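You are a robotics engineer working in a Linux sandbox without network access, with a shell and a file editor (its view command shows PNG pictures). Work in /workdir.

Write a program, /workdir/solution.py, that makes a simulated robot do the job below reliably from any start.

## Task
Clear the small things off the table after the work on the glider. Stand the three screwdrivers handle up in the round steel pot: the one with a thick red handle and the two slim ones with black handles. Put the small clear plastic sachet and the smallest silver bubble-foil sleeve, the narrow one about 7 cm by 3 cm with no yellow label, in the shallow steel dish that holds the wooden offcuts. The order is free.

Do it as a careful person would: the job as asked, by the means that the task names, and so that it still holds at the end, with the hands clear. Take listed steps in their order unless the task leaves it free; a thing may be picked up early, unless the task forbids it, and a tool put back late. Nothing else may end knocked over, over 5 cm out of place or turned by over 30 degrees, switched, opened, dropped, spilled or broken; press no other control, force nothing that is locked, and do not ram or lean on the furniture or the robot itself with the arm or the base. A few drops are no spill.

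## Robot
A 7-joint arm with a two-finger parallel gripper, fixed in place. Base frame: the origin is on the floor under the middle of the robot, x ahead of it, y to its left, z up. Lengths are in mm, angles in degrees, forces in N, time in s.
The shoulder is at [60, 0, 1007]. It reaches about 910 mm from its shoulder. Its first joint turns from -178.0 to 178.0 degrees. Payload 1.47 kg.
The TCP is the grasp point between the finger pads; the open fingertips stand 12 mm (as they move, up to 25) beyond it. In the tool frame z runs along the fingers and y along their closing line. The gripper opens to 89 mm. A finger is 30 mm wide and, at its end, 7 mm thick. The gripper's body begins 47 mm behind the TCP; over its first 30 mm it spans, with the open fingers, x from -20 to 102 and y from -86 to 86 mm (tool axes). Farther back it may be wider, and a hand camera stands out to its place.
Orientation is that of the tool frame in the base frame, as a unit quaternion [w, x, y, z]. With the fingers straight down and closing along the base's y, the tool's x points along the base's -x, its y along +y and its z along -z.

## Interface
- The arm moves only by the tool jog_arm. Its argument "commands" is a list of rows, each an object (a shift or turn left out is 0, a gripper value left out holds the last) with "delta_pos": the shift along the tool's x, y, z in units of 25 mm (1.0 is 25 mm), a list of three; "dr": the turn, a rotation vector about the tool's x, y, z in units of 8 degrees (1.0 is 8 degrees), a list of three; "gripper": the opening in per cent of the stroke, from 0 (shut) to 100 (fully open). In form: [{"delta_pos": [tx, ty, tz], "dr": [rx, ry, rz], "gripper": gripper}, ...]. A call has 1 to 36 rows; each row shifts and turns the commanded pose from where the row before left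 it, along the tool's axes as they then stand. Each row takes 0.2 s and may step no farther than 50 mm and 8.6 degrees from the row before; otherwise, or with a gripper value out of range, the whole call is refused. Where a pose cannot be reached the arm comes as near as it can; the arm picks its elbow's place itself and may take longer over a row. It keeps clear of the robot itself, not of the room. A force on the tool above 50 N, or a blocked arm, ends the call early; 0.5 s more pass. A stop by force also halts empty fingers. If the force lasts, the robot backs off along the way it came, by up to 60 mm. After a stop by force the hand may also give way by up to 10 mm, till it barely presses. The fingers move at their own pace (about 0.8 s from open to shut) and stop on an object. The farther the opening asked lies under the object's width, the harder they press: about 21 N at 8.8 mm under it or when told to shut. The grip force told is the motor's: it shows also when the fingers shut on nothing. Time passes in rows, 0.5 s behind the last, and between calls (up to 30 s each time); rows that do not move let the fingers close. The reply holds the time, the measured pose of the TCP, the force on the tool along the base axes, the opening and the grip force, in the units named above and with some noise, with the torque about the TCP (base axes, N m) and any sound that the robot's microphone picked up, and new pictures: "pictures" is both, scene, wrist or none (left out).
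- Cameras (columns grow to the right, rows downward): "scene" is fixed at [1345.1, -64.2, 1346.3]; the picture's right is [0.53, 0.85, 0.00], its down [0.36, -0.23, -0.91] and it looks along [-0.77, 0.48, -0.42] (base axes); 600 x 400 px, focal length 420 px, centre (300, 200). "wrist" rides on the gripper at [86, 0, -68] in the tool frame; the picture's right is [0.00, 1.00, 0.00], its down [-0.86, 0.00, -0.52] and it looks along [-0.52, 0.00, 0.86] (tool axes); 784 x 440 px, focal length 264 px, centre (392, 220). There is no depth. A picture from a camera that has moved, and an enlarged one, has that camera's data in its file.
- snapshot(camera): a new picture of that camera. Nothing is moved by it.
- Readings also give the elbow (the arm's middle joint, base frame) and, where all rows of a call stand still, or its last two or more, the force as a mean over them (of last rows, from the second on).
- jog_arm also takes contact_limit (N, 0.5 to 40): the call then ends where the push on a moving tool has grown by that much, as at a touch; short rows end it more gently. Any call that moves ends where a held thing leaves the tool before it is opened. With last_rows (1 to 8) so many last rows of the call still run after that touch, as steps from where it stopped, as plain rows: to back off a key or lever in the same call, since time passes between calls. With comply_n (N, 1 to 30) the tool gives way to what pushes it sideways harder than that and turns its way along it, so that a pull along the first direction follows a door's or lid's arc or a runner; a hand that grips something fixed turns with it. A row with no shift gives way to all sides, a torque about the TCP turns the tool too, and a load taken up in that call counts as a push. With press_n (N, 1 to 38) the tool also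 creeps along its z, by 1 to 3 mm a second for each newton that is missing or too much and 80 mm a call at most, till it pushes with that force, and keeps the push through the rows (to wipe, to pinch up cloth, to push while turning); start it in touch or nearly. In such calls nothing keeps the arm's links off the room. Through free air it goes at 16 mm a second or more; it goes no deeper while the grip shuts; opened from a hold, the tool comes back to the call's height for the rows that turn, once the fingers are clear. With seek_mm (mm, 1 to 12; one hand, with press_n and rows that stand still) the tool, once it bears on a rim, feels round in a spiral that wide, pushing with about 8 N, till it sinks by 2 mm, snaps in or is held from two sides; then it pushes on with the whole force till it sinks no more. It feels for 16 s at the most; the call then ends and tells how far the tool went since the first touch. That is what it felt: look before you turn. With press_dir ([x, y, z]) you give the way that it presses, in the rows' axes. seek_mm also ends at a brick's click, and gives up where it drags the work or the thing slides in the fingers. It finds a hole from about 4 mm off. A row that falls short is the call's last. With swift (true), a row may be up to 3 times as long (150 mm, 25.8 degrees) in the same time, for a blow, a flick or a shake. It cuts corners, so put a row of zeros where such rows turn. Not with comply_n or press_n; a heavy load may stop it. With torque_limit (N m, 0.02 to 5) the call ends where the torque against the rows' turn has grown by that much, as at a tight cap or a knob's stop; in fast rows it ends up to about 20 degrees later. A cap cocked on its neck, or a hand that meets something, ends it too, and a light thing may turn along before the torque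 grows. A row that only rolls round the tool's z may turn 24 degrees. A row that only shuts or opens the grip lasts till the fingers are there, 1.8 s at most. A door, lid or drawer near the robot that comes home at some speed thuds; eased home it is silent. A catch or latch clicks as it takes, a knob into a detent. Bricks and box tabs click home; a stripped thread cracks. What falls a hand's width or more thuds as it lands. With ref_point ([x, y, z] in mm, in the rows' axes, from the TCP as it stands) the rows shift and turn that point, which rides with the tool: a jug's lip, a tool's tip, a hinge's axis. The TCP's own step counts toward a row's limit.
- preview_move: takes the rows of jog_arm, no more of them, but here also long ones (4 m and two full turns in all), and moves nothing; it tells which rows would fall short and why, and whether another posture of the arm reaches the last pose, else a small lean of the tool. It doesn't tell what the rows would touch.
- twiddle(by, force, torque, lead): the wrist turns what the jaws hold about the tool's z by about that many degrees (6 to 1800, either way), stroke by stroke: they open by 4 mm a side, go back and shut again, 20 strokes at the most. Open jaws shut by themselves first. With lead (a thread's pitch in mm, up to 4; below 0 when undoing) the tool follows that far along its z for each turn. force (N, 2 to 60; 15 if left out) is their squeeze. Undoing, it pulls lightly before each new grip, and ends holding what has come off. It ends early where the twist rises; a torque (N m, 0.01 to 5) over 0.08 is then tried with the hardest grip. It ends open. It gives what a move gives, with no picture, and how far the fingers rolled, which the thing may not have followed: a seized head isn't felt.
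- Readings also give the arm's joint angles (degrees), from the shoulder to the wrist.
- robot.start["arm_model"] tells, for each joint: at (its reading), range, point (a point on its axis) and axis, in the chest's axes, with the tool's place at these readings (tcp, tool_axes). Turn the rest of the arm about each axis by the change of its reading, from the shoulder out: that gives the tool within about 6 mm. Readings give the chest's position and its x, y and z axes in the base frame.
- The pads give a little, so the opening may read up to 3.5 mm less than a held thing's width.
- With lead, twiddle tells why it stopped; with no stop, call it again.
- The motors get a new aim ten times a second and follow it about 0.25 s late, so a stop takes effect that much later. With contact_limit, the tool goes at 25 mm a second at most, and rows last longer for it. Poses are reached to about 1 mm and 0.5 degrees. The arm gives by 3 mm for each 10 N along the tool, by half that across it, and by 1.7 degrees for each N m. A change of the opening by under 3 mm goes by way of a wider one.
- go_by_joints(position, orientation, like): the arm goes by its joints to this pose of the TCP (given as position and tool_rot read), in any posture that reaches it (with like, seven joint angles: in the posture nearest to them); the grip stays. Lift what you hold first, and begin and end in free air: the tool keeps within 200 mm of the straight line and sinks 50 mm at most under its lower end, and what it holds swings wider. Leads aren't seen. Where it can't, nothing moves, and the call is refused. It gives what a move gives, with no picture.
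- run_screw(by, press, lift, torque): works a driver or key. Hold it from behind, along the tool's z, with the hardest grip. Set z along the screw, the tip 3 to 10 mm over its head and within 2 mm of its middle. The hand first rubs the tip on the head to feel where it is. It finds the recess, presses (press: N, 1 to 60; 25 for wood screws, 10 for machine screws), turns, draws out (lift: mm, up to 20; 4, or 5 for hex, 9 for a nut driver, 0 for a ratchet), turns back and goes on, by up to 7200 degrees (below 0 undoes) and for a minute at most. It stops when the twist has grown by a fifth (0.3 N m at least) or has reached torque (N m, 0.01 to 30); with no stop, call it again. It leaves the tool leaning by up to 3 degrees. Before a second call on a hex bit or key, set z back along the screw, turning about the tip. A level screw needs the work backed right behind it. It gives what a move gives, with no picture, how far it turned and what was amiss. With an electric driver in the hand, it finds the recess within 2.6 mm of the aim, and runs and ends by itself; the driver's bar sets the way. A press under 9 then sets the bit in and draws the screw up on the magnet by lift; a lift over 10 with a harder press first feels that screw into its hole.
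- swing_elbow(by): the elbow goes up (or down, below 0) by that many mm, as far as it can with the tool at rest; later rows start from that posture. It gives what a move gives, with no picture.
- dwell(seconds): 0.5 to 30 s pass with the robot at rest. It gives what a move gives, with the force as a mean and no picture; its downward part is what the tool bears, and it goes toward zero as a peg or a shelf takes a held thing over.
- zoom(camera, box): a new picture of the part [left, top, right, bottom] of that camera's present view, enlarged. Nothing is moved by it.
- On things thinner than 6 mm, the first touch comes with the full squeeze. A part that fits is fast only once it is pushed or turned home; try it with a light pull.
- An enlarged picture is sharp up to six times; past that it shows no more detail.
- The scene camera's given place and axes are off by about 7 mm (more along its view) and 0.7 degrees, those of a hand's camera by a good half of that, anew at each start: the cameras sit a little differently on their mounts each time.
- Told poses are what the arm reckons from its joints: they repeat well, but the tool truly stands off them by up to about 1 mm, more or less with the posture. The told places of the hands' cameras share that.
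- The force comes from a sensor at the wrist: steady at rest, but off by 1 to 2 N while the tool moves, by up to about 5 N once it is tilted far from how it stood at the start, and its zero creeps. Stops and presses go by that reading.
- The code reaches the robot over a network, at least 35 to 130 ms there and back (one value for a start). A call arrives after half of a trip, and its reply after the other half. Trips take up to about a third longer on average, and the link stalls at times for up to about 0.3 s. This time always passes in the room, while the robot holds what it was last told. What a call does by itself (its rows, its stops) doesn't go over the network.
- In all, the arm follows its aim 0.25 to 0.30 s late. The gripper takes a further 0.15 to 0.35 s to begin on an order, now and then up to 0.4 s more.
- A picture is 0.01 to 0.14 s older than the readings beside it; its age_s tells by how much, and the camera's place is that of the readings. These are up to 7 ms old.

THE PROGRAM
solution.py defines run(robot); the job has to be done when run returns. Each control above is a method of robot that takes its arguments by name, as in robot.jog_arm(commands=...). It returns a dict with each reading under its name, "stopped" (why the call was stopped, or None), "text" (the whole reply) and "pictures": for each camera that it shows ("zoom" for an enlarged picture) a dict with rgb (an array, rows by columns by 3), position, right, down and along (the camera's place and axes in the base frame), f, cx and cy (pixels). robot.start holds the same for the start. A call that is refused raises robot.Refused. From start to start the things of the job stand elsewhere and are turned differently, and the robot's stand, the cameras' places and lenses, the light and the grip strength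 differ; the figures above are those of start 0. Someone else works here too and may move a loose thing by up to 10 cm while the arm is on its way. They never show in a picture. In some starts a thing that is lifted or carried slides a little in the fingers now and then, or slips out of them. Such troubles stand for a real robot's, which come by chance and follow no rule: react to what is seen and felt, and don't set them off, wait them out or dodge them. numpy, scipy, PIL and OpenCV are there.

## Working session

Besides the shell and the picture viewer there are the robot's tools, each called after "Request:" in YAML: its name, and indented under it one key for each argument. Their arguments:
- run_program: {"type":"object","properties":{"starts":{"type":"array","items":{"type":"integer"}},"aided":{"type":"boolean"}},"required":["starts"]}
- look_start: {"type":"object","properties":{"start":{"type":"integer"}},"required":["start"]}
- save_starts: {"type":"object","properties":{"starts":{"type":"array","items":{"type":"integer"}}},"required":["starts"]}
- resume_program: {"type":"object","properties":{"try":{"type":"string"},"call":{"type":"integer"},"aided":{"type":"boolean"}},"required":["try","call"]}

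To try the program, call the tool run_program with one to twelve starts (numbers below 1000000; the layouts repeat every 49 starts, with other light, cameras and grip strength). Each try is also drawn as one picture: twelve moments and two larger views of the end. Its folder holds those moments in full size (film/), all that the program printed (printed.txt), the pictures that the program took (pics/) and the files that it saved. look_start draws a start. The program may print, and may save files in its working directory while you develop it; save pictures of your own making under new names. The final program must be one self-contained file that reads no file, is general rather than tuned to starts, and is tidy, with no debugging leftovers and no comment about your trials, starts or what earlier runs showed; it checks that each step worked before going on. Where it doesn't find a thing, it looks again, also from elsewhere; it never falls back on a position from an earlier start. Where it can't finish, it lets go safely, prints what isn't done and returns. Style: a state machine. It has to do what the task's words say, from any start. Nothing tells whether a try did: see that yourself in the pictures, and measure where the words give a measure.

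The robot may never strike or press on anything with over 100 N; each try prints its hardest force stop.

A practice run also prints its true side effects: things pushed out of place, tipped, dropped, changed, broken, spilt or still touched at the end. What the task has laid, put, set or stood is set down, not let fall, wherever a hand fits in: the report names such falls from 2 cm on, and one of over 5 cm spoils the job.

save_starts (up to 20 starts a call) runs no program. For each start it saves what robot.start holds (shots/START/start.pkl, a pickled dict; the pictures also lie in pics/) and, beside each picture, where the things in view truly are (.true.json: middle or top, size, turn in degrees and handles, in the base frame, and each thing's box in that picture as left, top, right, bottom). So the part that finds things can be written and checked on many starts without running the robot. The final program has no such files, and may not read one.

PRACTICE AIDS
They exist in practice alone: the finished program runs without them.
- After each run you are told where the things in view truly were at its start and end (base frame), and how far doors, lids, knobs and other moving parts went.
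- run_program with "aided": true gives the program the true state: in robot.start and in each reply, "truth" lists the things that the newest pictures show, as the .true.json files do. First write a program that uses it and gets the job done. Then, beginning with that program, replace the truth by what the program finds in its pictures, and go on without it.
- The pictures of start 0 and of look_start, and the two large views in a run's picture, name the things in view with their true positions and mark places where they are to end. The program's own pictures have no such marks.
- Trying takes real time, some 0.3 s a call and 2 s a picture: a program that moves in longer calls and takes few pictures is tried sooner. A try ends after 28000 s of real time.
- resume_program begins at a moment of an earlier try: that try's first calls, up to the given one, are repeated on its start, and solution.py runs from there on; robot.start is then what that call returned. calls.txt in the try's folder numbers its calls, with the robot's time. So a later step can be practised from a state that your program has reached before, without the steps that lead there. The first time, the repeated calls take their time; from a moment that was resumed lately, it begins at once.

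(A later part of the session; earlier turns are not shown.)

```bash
        return abs(self.joints[2]) > 40.0 or abs(self.joints[4]) > 80.0

    def untwist(self, pose):
        """Goes by the joints to a pose in free air, with the elbow up and the wrist plain."""
        azimuth = polar(pose)[1]
        self.reading = self.robot.go_by_joints(
            position=pose[:3].tolist(),
            orientation=np.roll(Rotation.from_matrix(axes_of(pose)).as_quat(), 1).tolist(),
            like=[azimuth, -15.0, 0.0, 110.0, 0.0, 80.0, wrap(azimuth - pose[3])])

    def picture(self, box=None):
        if box is None:
            return self.robot.snapshot(camera="wrist")["pictures"]["wrist"]
        return self.robot.zoom(camera="wrist", box=box)["pictures"]["zoom"]


E
cat > src/6_job.py <<'E'
# ------------------------------------------------------------------- the job

# Places to look over the table from: radius, azimuth, twist and tilt.
SURVEYS = (
    ((400, -55, -30, 30), (330, -40, -110, 0), (450, -20, 10, 35), (330, 10, 0, 25),
     (450, 35, -10, 35), (330, 50, 110, 0), (400, 65, 30, 30)),
    ((450, -70, 0, 35), (470, -40, 0, 40), (300, -30, 0, 10), (470, -8, 0, 40), (300, 15, 0, 10),
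     (470, 22, 0, 40), (470, 52, 0, 40), (300, 60, 0, 10), (450, 85, 0, 35)))
SURVEY_Z = SHOULDER[2] + 110.0
TRAVEL_OPENING = 60.0
WRIST_RADIUS = 570.0
TRIES = 6


class State(Enum):
    SURVEY = auto()
    CHOOSE = auto()
    LOCATE = auto()
    APPROACH = auto()
    GRASP = auto()
    TURN = auto()
    STAND = auto()
    LAY = auto()
    RECOVER = auto()
    FINISH = auto()
    END = auto()


def vessel_for(thing):
    return POT if isinstance(thing, Driver) else DISH


class Job:
    """The state machine. Each state is a method that returns the next state."""

    def __init__(self, robot):
        self.robot = robot
        self.arm = Arm(robot)
        self.mount = np.zeros(6)
        self.table = self.space = self.dish_plan = None
        self.leads, self.places, self.laid = {}, {}, {}
        self.done = set()
        self.tries = dict.fromkeys(ORDER, 0)
        self.surveys = 0
        self.thing = self.hold = self.grasp_pose = self.pot_side = None
        self.must_turn = False

    def run(self):
        state = State.SURVEY
        while state is not State.END:
            try:
                state = getattr(self, state.name.lower())()
            except (Setback, self.robot.Refused) as setback:
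                print(f"{state.name.lower()}: {setback}")
                state = State.END if state in (State.RECOVER, State.FINISH) else State.RECOVER
        for thing in ORDER:
            if thing not in self.done:
                print(f"Not done: the {thing.name} is not in the {vessel_for(thing).name}.")

    # ---- moving

    def arrange(self, without=()):
        """Takes all that lies on the table, but for the given things, as obstacles."""
        standing = [thing.length + POT.floor for thing in self.done if isinstance(thing, Driver)]
        self.space.arrange({thing: sighting for thing, sighting in self.places.items()
                            if thing not in without}, max(standing, default=0.0))

    def routes(self, goal, upright):
        """Ever higher routes to a goal that keep away from the arm's foot."""
        here = self.arm.pose
        for rise in (None, 0.0, 35.0, 70.0, 110.0, 160.0, 220.0):
            start, end = here.copy(), goal.copy()
            for pose in (start, end) if rise is not None else ():
                climb = max(here[2], goal[2]) + rise - pose[2]
                radius, azimuth = polar(pose)
                inward = np.clip(radius - WRIST_RADIUS, 0.0, climb / 2)
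                pose[:3] += np.r_[-inward * heading(azimuth), climb]
            halfway = (start + end) / 2
            radius, azimuth = polar(halfway)
            least = min(320.0, (polar(start)[0] + polar(end)[0]) / 2)
            halfway[:2] += heading(azimuth) * max(least - radius, 0.0)
            if upright:
                halfway = polar_pose(420.0, azimuth, halfway[2], 0.0, 0.0)
                yield [start, np.r_[halfway[:3], start[3], 0.0], np.r_[halfway[:3], end[3], 0.0],
                       end, goal]
            else:
                yield [start, halfway, end, goal]

    def is_clear(self, route):
        opening = self.hold.opening if self.hold else TRAVEL_OPENING
        gaps = self.space.clearance(subdivide([self.arm.pose, self.arm.pose, *route], 12.0, 5.0),
                                    opening, self.hold, with_table=True)
        return gaps.min() >= min(20.0, gaps[0] - 1.0, gaps[-1] - 1.0)

    def travel(self, choices):
        """Goes to the first pose of the first choice whose poses can all be reached.

        Each choice is a list of poses; the chosen one is returned.
        """
        for upright, choice in itertools.product((False, True), choices[:24]):
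            for goal in self.arm.windings(choice[0]):
                onward = [pose + goal - choice[0] for pose in choice[1:]]
                route = next(filter(self.is_clear, self.routes(goal, upright)), None)
                if route is not None and self.arm.reaches(route + onward):
                    self.arm.follow(route, opening=None if self.hold else TRAVEL_OPENING)
                    return choice
        return None

    def rest(self):
        """Raises the empty hand into free air and straightens the arm there."""
        radius, azimuth = polar(self.arm.position)
        twist = wrap(self.arm.pose[3] - azimuth)
        if self.space and self.arm.position[2] < SURVEY_Z - 40.0:
            self.arrange()
            if not self.travel([[polar_pose(400.0, azimuth, SURVEY_Z, twist * share, tilt)]
                                for share in (1.0, 0.5) for tilt in (0.0, self.arm.pose[4])]):
                self.arm.shift(UP * (SURVEY_Z - 40.0 - self.arm.position[2]), 25.0)
        if self.arm.is_twisted() or self.space is None:
            self.arm.untwist(polar_pose(min(radius, 400.0), azimuth, SURVEY_Z + 30.0, 0.0, 0.0))

    # ---- looking

    def view(self):
        return View(self.arm.picture(), self.arm, self.mount, 2.0 if self.table else 8.0)

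    def close_view(self, wide, xy, height, half):
        """An enlarged view of a square round a place, from where a wide view was just taken."""
        pixels = wide.project(np.r_[xy, self.table.z + height] + lattice([-half, half], [-half, half], [0]))
        size = np.array(wide.rgb.shape[1::-1])
        low = np.clip(pixels.min(axis=0), 0, size - 80)
        high = np.clip(pixels.max(axis=0), low + 80, size)
        return View(self.arm.picture([int(n) for n in (*low, *high)]), self.arm, self.mount)

    def go_over(self, xy, twist=0.0):
        """Brings the camera over a place."""
        radius, azimuth = polar(xy)
        self.arrange()
        if not self.travel([[polar_pose(np.clip(radius - 80.0, 280.0, 560.0) - back, azimuth,
                                        self.table.z + height, twist, 25.0 if radius > 300 else 10.0)]
                            for height, back in ((215.0, 0.0), (250.0, 50.0))]):
            raise Setback("no way to a place to look from")

    def inspect(self, thing, xy, twist=0.0):
        """Looks closely for a thing at or near a place; notes and returns where it is, or None."""
        for _ in range(2):
            self.go_over(xy, twist)
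            wide = self.view()
            found = find(wide, self.table, [thing], xy, 260.0, 0.7)[thing]
            if not found:
                return None
            aimed, xy = xy, middle_of(thing, found[0])
            if np.linalg.norm(xy - aimed) < 40.0:
                break
        half = 0.7 * thing.length if isinstance(thing, Driver) else 0.5 * thing.length + 25.0
        close = self.close_view(wide, xy, thing.height if thing is POT else 0.0, half)
        found = find(close, self.table, [thing], xy, half + 20.0, 0.5)[thing]
        if not found or found[0].score < 0.45 or not found[0].sure:
            return None
        if thing is DISH:
            self.dish_plan = DishPlan(close, self.table, found[0])
        self.places[thing] = found[0]
        return found[0]

    def seek(self, thing):
        """Inspects the thing's last known place, then the other places where it may be."""
        last = [self.places[thing]] if thing in self.places else []
        others = [lead for lead in self.leads[thing][:3]
                  if all(apart(thing, lead, known) > 100.0 for known in last)]
        for lead, twist in [(lead, twist) for lead in last for twist in (0.0, 70.0)] + [
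                (lead, 0.0) for lead in others]:
            if self.inspect(thing, middle_of(thing, lead), twist):
                return True
        self.places.pop(thing, None)
        print(f"The {thing.name} is not where it was seen; looking again.")
        return False

    # ---- planning

    def approach_opening(self):
        return self.thing.width + (20.0 if isinstance(self.thing, Driver) else 16.0)

    def grasp_choices(self, grasps):
        """Hover and grasp poses for grasps (cost, pose) that have room, the cheapest first."""
        ranked = []
        for cost, pose in grasps:
            back = 20.0 * np.sign(pose[4])
            hover = shifted(pose, np.r_[-back * heading(pose[3]), 55.0])
            radius, azimuth = polar(pose)
            joint, forearm = wrist_of(pose)
            if (polar(joint[0])[0] > max(WRIST_RADIUS, radius + 1.0)
                    or np.linalg.norm(forearm[0] - SHOULDER) > 642.0):
                continue
            gap = min(self.space.clearance(np.linspace(hover, pose, 5), self.approach_opening()).min(),
                      self.space.clearance(hover, TRAVEL_OPENING)[0])
            if gap > 2.0:
                cost += max(15.0 - gap, 0.0) + max(abs(wrap(pose[3] - azimuth)) - 100.0, 0.0) / 10
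                ranked.append((cost, [hover, pose]))
        return [choice for _, choice in sorted(ranked, key=lambda item: item[0])]

    def on_table(self, xy, yaw, tilt):
        """The pose in which the nearly shut fingertips rest on the table at a place."""
        corner = [-PAD_HALF_WIDTH * np.sign(tilt), 0.0, fingertip_z(0.0)]
        return pose_with(corner, np.r_[xy, self.table.z], yaw, tilt)

    def end_grasps(self, sighting):
        """Slanted grasps at the handle's end, with which the screwdriver can be stood up."""
        xy = sighting.xy + heading(sighting.yaw) * self.thing.grip_at
        return [(abs(tilt - 39.0) / 3, self.on_table(xy, sighting.yaw, tilt))
                for tilt in (30.0, 35.0, 40.0, 46.0)]

    def middle_grasps(self, sighting):
        """Any grasps of the handle that serve to lay the screwdriver elsewhere."""
        return [(abs(tilt) / 4 + abs(skew) / 2 + abs(slide) / 5 + flip / 90,
                 self.on_table(sighting.xy + heading(sighting.yaw) * (self.thing.balance_at + slide),
                               sighting.yaw + flip + skew, tilt))
                for flip in (0.0, 180.0) for tilt in (0.0, 15.0, 30.0, 42.0, -15.0)
                for skew in (0.0, -20.0, 20.0, -35.0, 35.0) for slide in (0.0, -25.0, 15.0)]

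    def packet_grasps(self, sighting):
        """Upright grasps across a packet's width; a stubby one may be taken lengthways too."""
        ways = (0.0, 180.0) if self.thing.length > 2 * self.thing.width else (0.0, 180.0, 90.0, 270.0)
        return [(abs(slide) + 12.0 * (way % 180.0 > 0),
                 self.on_table(sighting.xy + heading(sighting.yaw + way) * slide, sighting.yaw + way, 0.0))
                for way in ways for slide in np.array([0.0, -0.1, 0.1, -0.25, 0.25]) * self.thing.length]

    def free_spots(self):
        """Poses above and on bare table where the held thing would lie handily, the best first."""
        here, hold = self.arm.pose, self.hold
        tilt = self.grasp_pose[4]
        level = axes_of([0.0, 0.0, 0.0, 0.0, tilt])
        offset, turn = (level @ hold.origin)[:2], bearing(level @ hold.axis)
        ranked = []
        for radius, swing, twist in lattice([400, 450, 500, 550], np.arange(-36, 37, 6),
                                            [-100, -75, -50, -20, 20, 50, 75, 100]):
            pose = polar_pose(radius, polar(here)[1] + swing, self.grasp_pose[2], twist - turn, tilt)
            lying = Sighting(pose[:2] + turned(offset, pose[3]), pose[3] + turn, 1.0)
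            points = body_points(hold.thing, lying) + UP * self.table.z
            poses = [pose] + ([self.end_grasps(lying)[2][1]] if isinstance(hold.thing, Driver) else [])
            room = min(self.space.obstacles.query(points)[0].min() - 15.0,
                       self.space.inside(points[0]) - 30.0, self.space.inside(points[-1]) - 30.0,
                       self.space.clearance(np.array(poses), TRAVEL_OPENING).min())
            if room > 10.0 and max(polar(joint)[0] for joint in wrist_of(poses)[0]) < WRIST_RADIUS:
                spin = abs(self.arm.windings(pose)[0][3] - here[3])
                ranked.append((np.linalg.norm(pose[:2] - here[:2]) + spin + abs(abs(twist) - 75.0)
                               + 4 * max(40.0 - room, 0.0), pose))
        return [[shifted(pose, UP * 25.0), pose] for _, pose in sorted(ranked, key=lambda r: r[0])]

    # ---- states

    def survey(self):
        """Looks over the whole table; the first time, also calibrates the camera."""
        stations = SURVEYS[self.surveys % len(SURVEYS)]
        self.surveys += 1
        self.rest()
        views = []
        for radius, azimuth, twist, tilt in stations[::1 if self.arm.position[1] < 0 else -1]:
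            goal = self.arm.windings(polar_pose(radius, azimuth, SURVEY_Z, twist, tilt))[0]
            if self.arm.reaches([goal]):
                self.arm.follow([goal], 40.0, TRAVEL_OPENING)
                views.append(self.view())
        if len(views) < 3:
            raise Setback("too few places to look from")
        if self.table is None:
            self.mount, self.table = calibrate(views) or (self.mount, None)
        if self.table is None:
            raise Setback("the table was not made out")
        things = [thing for thing in (*ORDER, POT, DISH) if thing not in self.done]
        found = [find(view, self.table, things) for view in views]
        self.leads = {thing: vote(thing, [s for part in found for s in part[thing]])
                      for thing in things}
        self.places = {thing: leads[0] for thing, leads in self.leads.items() if leads}
        self.space = Space(views, self.table, self.places)
        return State.CHOOSE

    def choose(self):
        if self.space is None:
            return State.SURVEY if self.surveys < 3 else State.FINISH
        waiting = [thing for thing in ORDER if thing not in self.done and self.tries[thing] < TRIES]
        if not waiting:
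            return State.FINISH
        self.thing = min(waiting, key=lambda thing: self.tries[thing] // 3)
        self.tries[self.thing] += 1
        return State.LOCATE

    def locate(self):
        if self.arm.is_twisted():
            self.rest()
        vessel = vessel_for(self.thing)
        if (vessel is DISH or vessel not in self.places) and not self.seek(vessel):
            return State.SURVEY
        return State.APPROACH if self.seek(self.thing) else State.SURVEY

    def approach(self):
        """Chooses a grasp, hovers over it and makes sure that the thing still lies there."""
        thing, sighting = self.thing, self.places[self.thing]
        self.arrange(without=[thing])
        is_driver = isinstance(thing, Driver)
        choice = self.travel(self.grasp_choices(
            self.end_grasps(sighting) if is_driver else self.packet_grasps(sighting)))
        self.must_turn = is_driver and not choice
        if self.must_turn:
            choice = self.travel(self.grasp_choices(self.middle_grasps(sighting)))
        if not choice:
            raise Setback(f"no way to grasp the {thing.name}")
        middle = middle_of(thing, sighting)
        for seen in find(self.view(), self.table, [thing], middle, 110.0, 0.5)[thing]:
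            swing = wrap(2 * (seen.yaw - sighting.yaw)) / 2
            if apart(thing, seen, sighting) < 6.0 and abs(swing) * thing.length < 600.0:
                self.grasp_pose = shifted(choice[1], np.r_[middle_of(thing, seen) - middle, 0.0])
                sighting.xy = sighting.xy + middle_of(thing, seen) - middle
                return State.GRASP
        raise Setback(f"the {thing.name} no longer shows where it lay")

    def grasp(self):
        """Feels for the table, shuts the fingers just above it and lifts the thing."""
        arm, thing, pose = self.arm, self.thing, self.grasp_pose
        sighting = self.places[thing]
        arm.grip(self.approach_opening())
        arm.move(shifted(pose, UP * 22.0))
        if not (arm.feel(shifted(pose, UP * 4.0), 4.0) or arm.feel(shifted(pose, UP * -8.0), 0.8)):
            raise Setback("the table was not felt")
        if arm.position[2] > pose[2] + 3.0:
            raise Setback("the fingers came down on something")
        growth = fingertip_z(thing.width) - fingertip_z(arm.opening)
        arm.shift(UP * (0.6 + growth))
        if isinstance(thing, Driver):
            arm.grip(0.0)
        else:
            arm.grip(thing.width - 5.0)
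        self.grasp_pose = arm.pose
        if not 0.5 * thing.width < arm.opening < thing.width + 9.0 or arm.reading["grip_force"] < 2.0:
            raise Setback(f"the {thing.name} is not between the fingers")
        height = (thing.width if isinstance(thing, Driver) else thing.height) / 2
        origin = arm.axes.T @ (np.r_[sighting.xy, self.table.z + height] - arm.position)
        axis = arm.axes.T @ np.r_[heading(sighting.yaw), 0.0]
        if isinstance(thing, Driver):
            origin[1] = axis[1] = 0.0
            self.hold = Hold(thing, origin, axis / np.linalg.norm(axis), arm.opening)
        else:
            outline = origin[:2] + turned(sighting.outline * [1, -1], bearing(axis))
            between = outline[np.abs(outline[:, 0]) < PAD_HALF_WIDTH, 1]
            outline[:, 1] -= (between.min() + between.max()) / 2
            self.hold = Hold(thing, origin, axis, arm.opening, outline)
        del self.places[thing]
        arm.picture([205, 70, 579, 280])
        arm.shift(UP * 30.0, 8.0)
        arm.picture([205, 70, 579, 280])
        self.check_hold()
        if self.must_turn:
            return State.TURN
        return State.STAND if isinstance(thing, Driver) else State.LAY

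    def holds(self):
        return (self.hold is not None and self.arm.opening > 0.55 * self.hold.opening
                and self.arm.reading["grip_force"] > 1.5)

    def check_hold(self):
        if not self.holds():
            raise Setback(f"the {self.thing.name} slipped out")

    def set_down(self):
        """Lays the held thing on a free part of the table and lets go."""
        self.arrange()
        choice = self.travel(self.free_spots())
        if not choice:
            raise Setback(f"no free place for the {self.thing.name}")
        arm = self.arm
        if not arm.feel(shifted(choice[1], UP * 4.0), 4.0):
            arm.feel(shifted(choice[1], UP * -5.0), 0.8)
        self.check_hold()
        self.places[self.thing] = Sighting((arm.position + arm.axes @ self.hold.origin)[:2],
                                           bearing(arm.axes @ self.hold.axis), 1.0)
        self.hold = None
        arm.grip(self.approach_opening())
        arm.shift(UP * 45.0)

    def turn(self):
        """Lays an awkwardly placed screwdriver so that its handle's end can be grasped."""
        self.set_down()
        return State.CHOOSE

    def pot_poses(self, yaw):
        """Poses with the screwdriver upright: beside the pot, over it and on its floor."""
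        pot, hold = self.places[POT], self.hold
        tilt = bearing(hold.axis[[0, 2]]) - 90.0
        standing = [thing.length for thing in self.done if isinstance(thing, Driver)]
        top = max(standing, default=POT.height) + 25.0
        slot = turned([5.0, (5.0, -5.0, 0.0)[len(standing)]], yaw)
        return [pose_with(hold.tip(), np.r_[pot.xy + offset, self.table.z + height], yaw, tilt)
                for offset, height in ((85.0 * heading(yaw), POT.height + 15.0),
                                       (60.0 * heading(yaw), top), (slot, top), (slot, POT.floor))]

    def stand(self):
        """Lowers the screwdriver tip first on to the pot's floor and lets it lean on the rim."""
        arm, hold = self.arm, self.hold
        self.arrange()
        azimuth = polar(self.places[POT].xy)[1]
        ranked = []
        for twist in (-140, -125, -110, -95, -80, 80, 95, 110, 125, 140):
            poses = self.pot_poses(azimuth + twist)
            cost = abs(abs(twist) - 105) + abs(arm.windings(poses[0])[0][3] - arm.pose[3]) / 8
            if self.pot_side is not None:
                cost += abs(wrap(azimuth + twist - self.pot_side)) / 2
            ranked.append((cost, poses))
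        self.arrange(without=[POT])
        choices = [poses for _, poses in sorted(ranked, key=lambda item: item[0])
                   if self.space.clearance(np.array(poses), 40.0, hold).min() > 10.0]
        self.arrange()
        choice = self.travel(choices)
        if not choice:
            raise Setback("no way to the pot")
        self.check_hold()
        found = find(self.view(), self.table, [POT], self.places[POT].xy, 150.0, 0.7)[POT]
        arm.picture([205, 70, 579, 280])
        if not found:
            raise Setback("the pot is not where it stood")
        self.places[POT] = found[0]
        yaw = choice[0][3]
        _, high, over, down = self.pot_poses(yaw)
        arm.follow([arm.nearby(high), arm.nearby(over)], 15.0)
        touched = arm.feel(shifted(down, UP * (POT.height + 5.0)), 5.0)
        self.view()
        touched = touched or arm.feel(shifted(down, UP * 10.0), 4.0)
        lean = 10.0 if self.thing.colour == "black" else 4.0
        tip = down[:3] + axes_of(down) @ hold.tip()
        touched = touched or arm.feel(pose_with(hold.tip(), tip + UP * 6.0, yaw, down[4] + lean), 3.0)
        touched = touched or arm.feel(pose_with(hold.tip(), tip - UP * 15.0, yaw, down[4] + lean), 1.0)
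        self.check_hold()
        height = (arm.position + arm.axes @ hold.tip() - tip)[2]
        print("touch", touched, height)
        self.view()
        if height > 20.0:
            raise Setback("the screwdriver did not reach the pot's floor")
        arm.grip(hold.opening + 14.0)
        self.hold = None
        self.pot_side = yaw
        self.done.add(self.thing)
        arm.shift(-60.0 * arm.axes[:, 2], 8.0)
        self.view()
        return State.CHOOSE

    def lay(self):
        """Lays the packet on free floor of the dish."""
        arm, hold = self.arm, self.hold
        self.arrange()
        ranked = []
        for room, x, y, yaw in self.dish_plan.spots(hold, self.laid.values()):
            pose = np.array([x, y, self.grasp_pose[2] + DISH.floor, yaw, 0.0])
            spin = abs(arm.windings(pose)[0][3] - arm.pose[3])
            twist = abs(wrap(yaw - polar(pose)[1]))
            ranked.append((spin / 150 + max(twist - 150.0, 0.0) / 5 - min(room, 4.0), room, pose))
        ranked.sort(key=lambda item: item[0])
        print("room", [round(float(r[1]), 1) for r in ranked[:5]])
        choice = self.travel([[shifted(pose, UP * 28.0), pose] for _, _, pose in ranked])
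        if not choice:
            raise Setback("no way to the dish")
        self.check_hold()
        self.view()
        pose = choice[1]
        if not arm.feel(shifted(pose, UP * 15.0), 4.0):
            arm.feel(shifted(pose, UP * -5.0), 1.0)
        print("touch", arm.position[2] - pose[2])
        self.check_hold()
        arm.shift(UP * 0.5)
        arm.grip(hold.opening + 5.0)
        dish = self.places[DISH]
        self.laid[self.thing] = turned(pose[:2] + turned(hold.outline * [1, -1], pose[3]) - dish.xy, -dish.yaw)
        self.hold = None
        self.done.add(self.thing)
        arm.shift(UP * 40.0, 5.0)
        self.inspect(DISH, dish.xy)
        return State.CHOOSE

    def recover(self):
        """After a setback: gets clear, and sets down what is still held."""
        arm = self.arm
        if self.holds():
            arm.shift(UP * 100.0)
            self.set_down()
        else:
            if self.hold:
                self.places[self.thing] = Sighting(arm.position[:2], arm.pose[3], 0.0)
            self.hold = None
            if self.thing:
                arm.grip(max(arm.opening, self.approach_opening()))
            arm.shift(UP * 40.0)
        return State.CHOOSE

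    def finish(self):
        if POT in self.places:
            self.inspect(POT, self.places[POT].xy)
        self.rest()
        return State.END


def run(robot):
    Job(robot).run()
E
cat > dev/spy.py <<'E'


# ======== development logging
import pickle as _pk, sys as _sys, traceback as _tb
np.set_printoptions(suppress=True,linewidth=200,precision=1)
_TN={'hex driver':HEX_DRIVER,'precision screwdriver':FINE_DRIVER,'flat screwdriver':RED_DRIVER,'padded propeller sleeve':SLEEVE,'small spares sachet':SACHET}
class _Spy:
    def __init__(s,robot):
        s._r=robot; s.start=robot.start; s.Refused=robot.Refused; s.log=[]; s.last=robot.start; s.job=None; s.f=open('trace.txt','w'); s.n=0
    def __getattr__(s,name):
        fn=getattr(s._r,name)
        def call(**k):
            s.n+=1
            st='>'.join(f.name for f in _tb.extract_stack()[:-1] if f.name not in('run','jog','<module>','follow','picture') and f.filename==call.__code__.co_filename)
            r=fn(**k); j=s.job
            if 'position' in r:
                s.last=r; snd=[l for l in r['text'].split('\n') if 'sound' in l or 'heard' in l]
                print(s.n,f"t{r['time']}",st,j.arm.pose,'o',r['opening'],'g',r['grip_force'],'F',r['force'],'q',np.round(r['joint angles']).astype(int),(r['stopped'] or '')[:90],snd or '',file=s.f)
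            elif name=='preview_move':
                if 'short' in r['text']: print(s.n,'  preview',r['text'][18:130],file=s.f)
            else:
                e=dict(r,at=s.last['position'],rot=s.last['tool_rot'],opening=s.last['opening'],where=st,n=s.n,thing=j.thing.name if j.thing else None,
                  hold=None if not j.hold else {k:v for k,v in vars(j.hold).items() if k!='thing'},done=[t.name for t in j.done],places={t.name:(p.xy.copy(),p.yaw) for t,p in j.places.items()},laid={t.name:v for t,v in j.laid.items()})
                e=_pk.loads(_pk.dumps(e))
                for p in e['pictures'].values(): del p['rgb']
                s.log.append(e); o=''
                for t in r.get('truth') or []:
                    if j.hold and _TN.get(t['name']) is j.hold.thing:
                        c=j.arm.axes.T@(np.array(t['centre'])-j.arm.position); m=j.hold.origin+(j.hold.axis*j.thing.length/2 if isinstance(j.thing,Driver) else 0)
                        o=f"true-mine {c-m} tilt {t.get('tilt')}"
                print(s.n,'  PIC',st,o,file=s.f)
            s.f.flush()
            return r
        return call
def run(robot):
    spy=_Spy(robot); job=spy.job=Job(spy)
    try: job.run()
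    finally:
        _pk.dump(dict(log=spy.log,mount=job.mount,table=job.table and (job.table.z,job.table.tone),clutter=job.space and job.space.clutter,edge=job.space and job.space.edge),open('log.pkl','wb'))
E
cat > build.sh <<'E'
#!/bin/bash
# ./build.sh [dev]  : concatenates src/ into solution.py; "dev" appends the logging spy
cd /workdir; cat src/[0-9]_*.py > solution.py
[ "$1" = dev ] && cat dev/spy.py >> solution.py
python3 -m py_compile solution.py
E
chmod +x build.sh; ./build.sh dev
cat > dev/sp.py <<'E'
from lib import *
out=[]
for d in sorted(glob.glob('/workdir/runs/006_*'))[::2]:
    L=pickle.load(open(d+'/log.pkl','rb'))
    mount,z,tone=pickle.load(open(d+'/cal.pkl','rb')); table=Table(z,tone)
    V=[view_of(l,mount) for l in L[1:] if 'target' not in l]
    T={t['name']:t for l in L for t in l.get('truth',[])}
    pl={th:Sighting(np.array(T[n]['centre'][:2])+(heading(T[n]['yaw'])*th.length/2 if isinstance(th,Driver) else 0),T[n]['yaw']+180,1) for n,th in NAMES.items()}
    S=Space(V,table,pl)
    im=Patch(V[3],z,WORK_MIDDLE,WORK_HALF_SIZE,3).rgb.astype('u1')[:,:,::-1].copy(); c=WORK_MIDDLE-WORK_HALF_SIZE
    for p in S.clutter:
        col=cv2.applyColorMap(np.array([[min(255,p[2]*255/200)]],'u1'),cv2.COLORMAP_JET)[0,0].tolist()
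        cv2.circle(im,tuple(((p[:2]-c)/3).astype(int).tolist()),1,col,-1)
    cv2.polylines(im,[((S.edge-c)/3).astype('i4')],True,(255,255,255))
    out.append(im)
cv2.imwrite('/workdir/dev/a.png',np.vstack([np.hstack(out[:3]),np.hstack(out[3:])]))
E
cd dev; python3 sp.py
```

```text
(no output)
```

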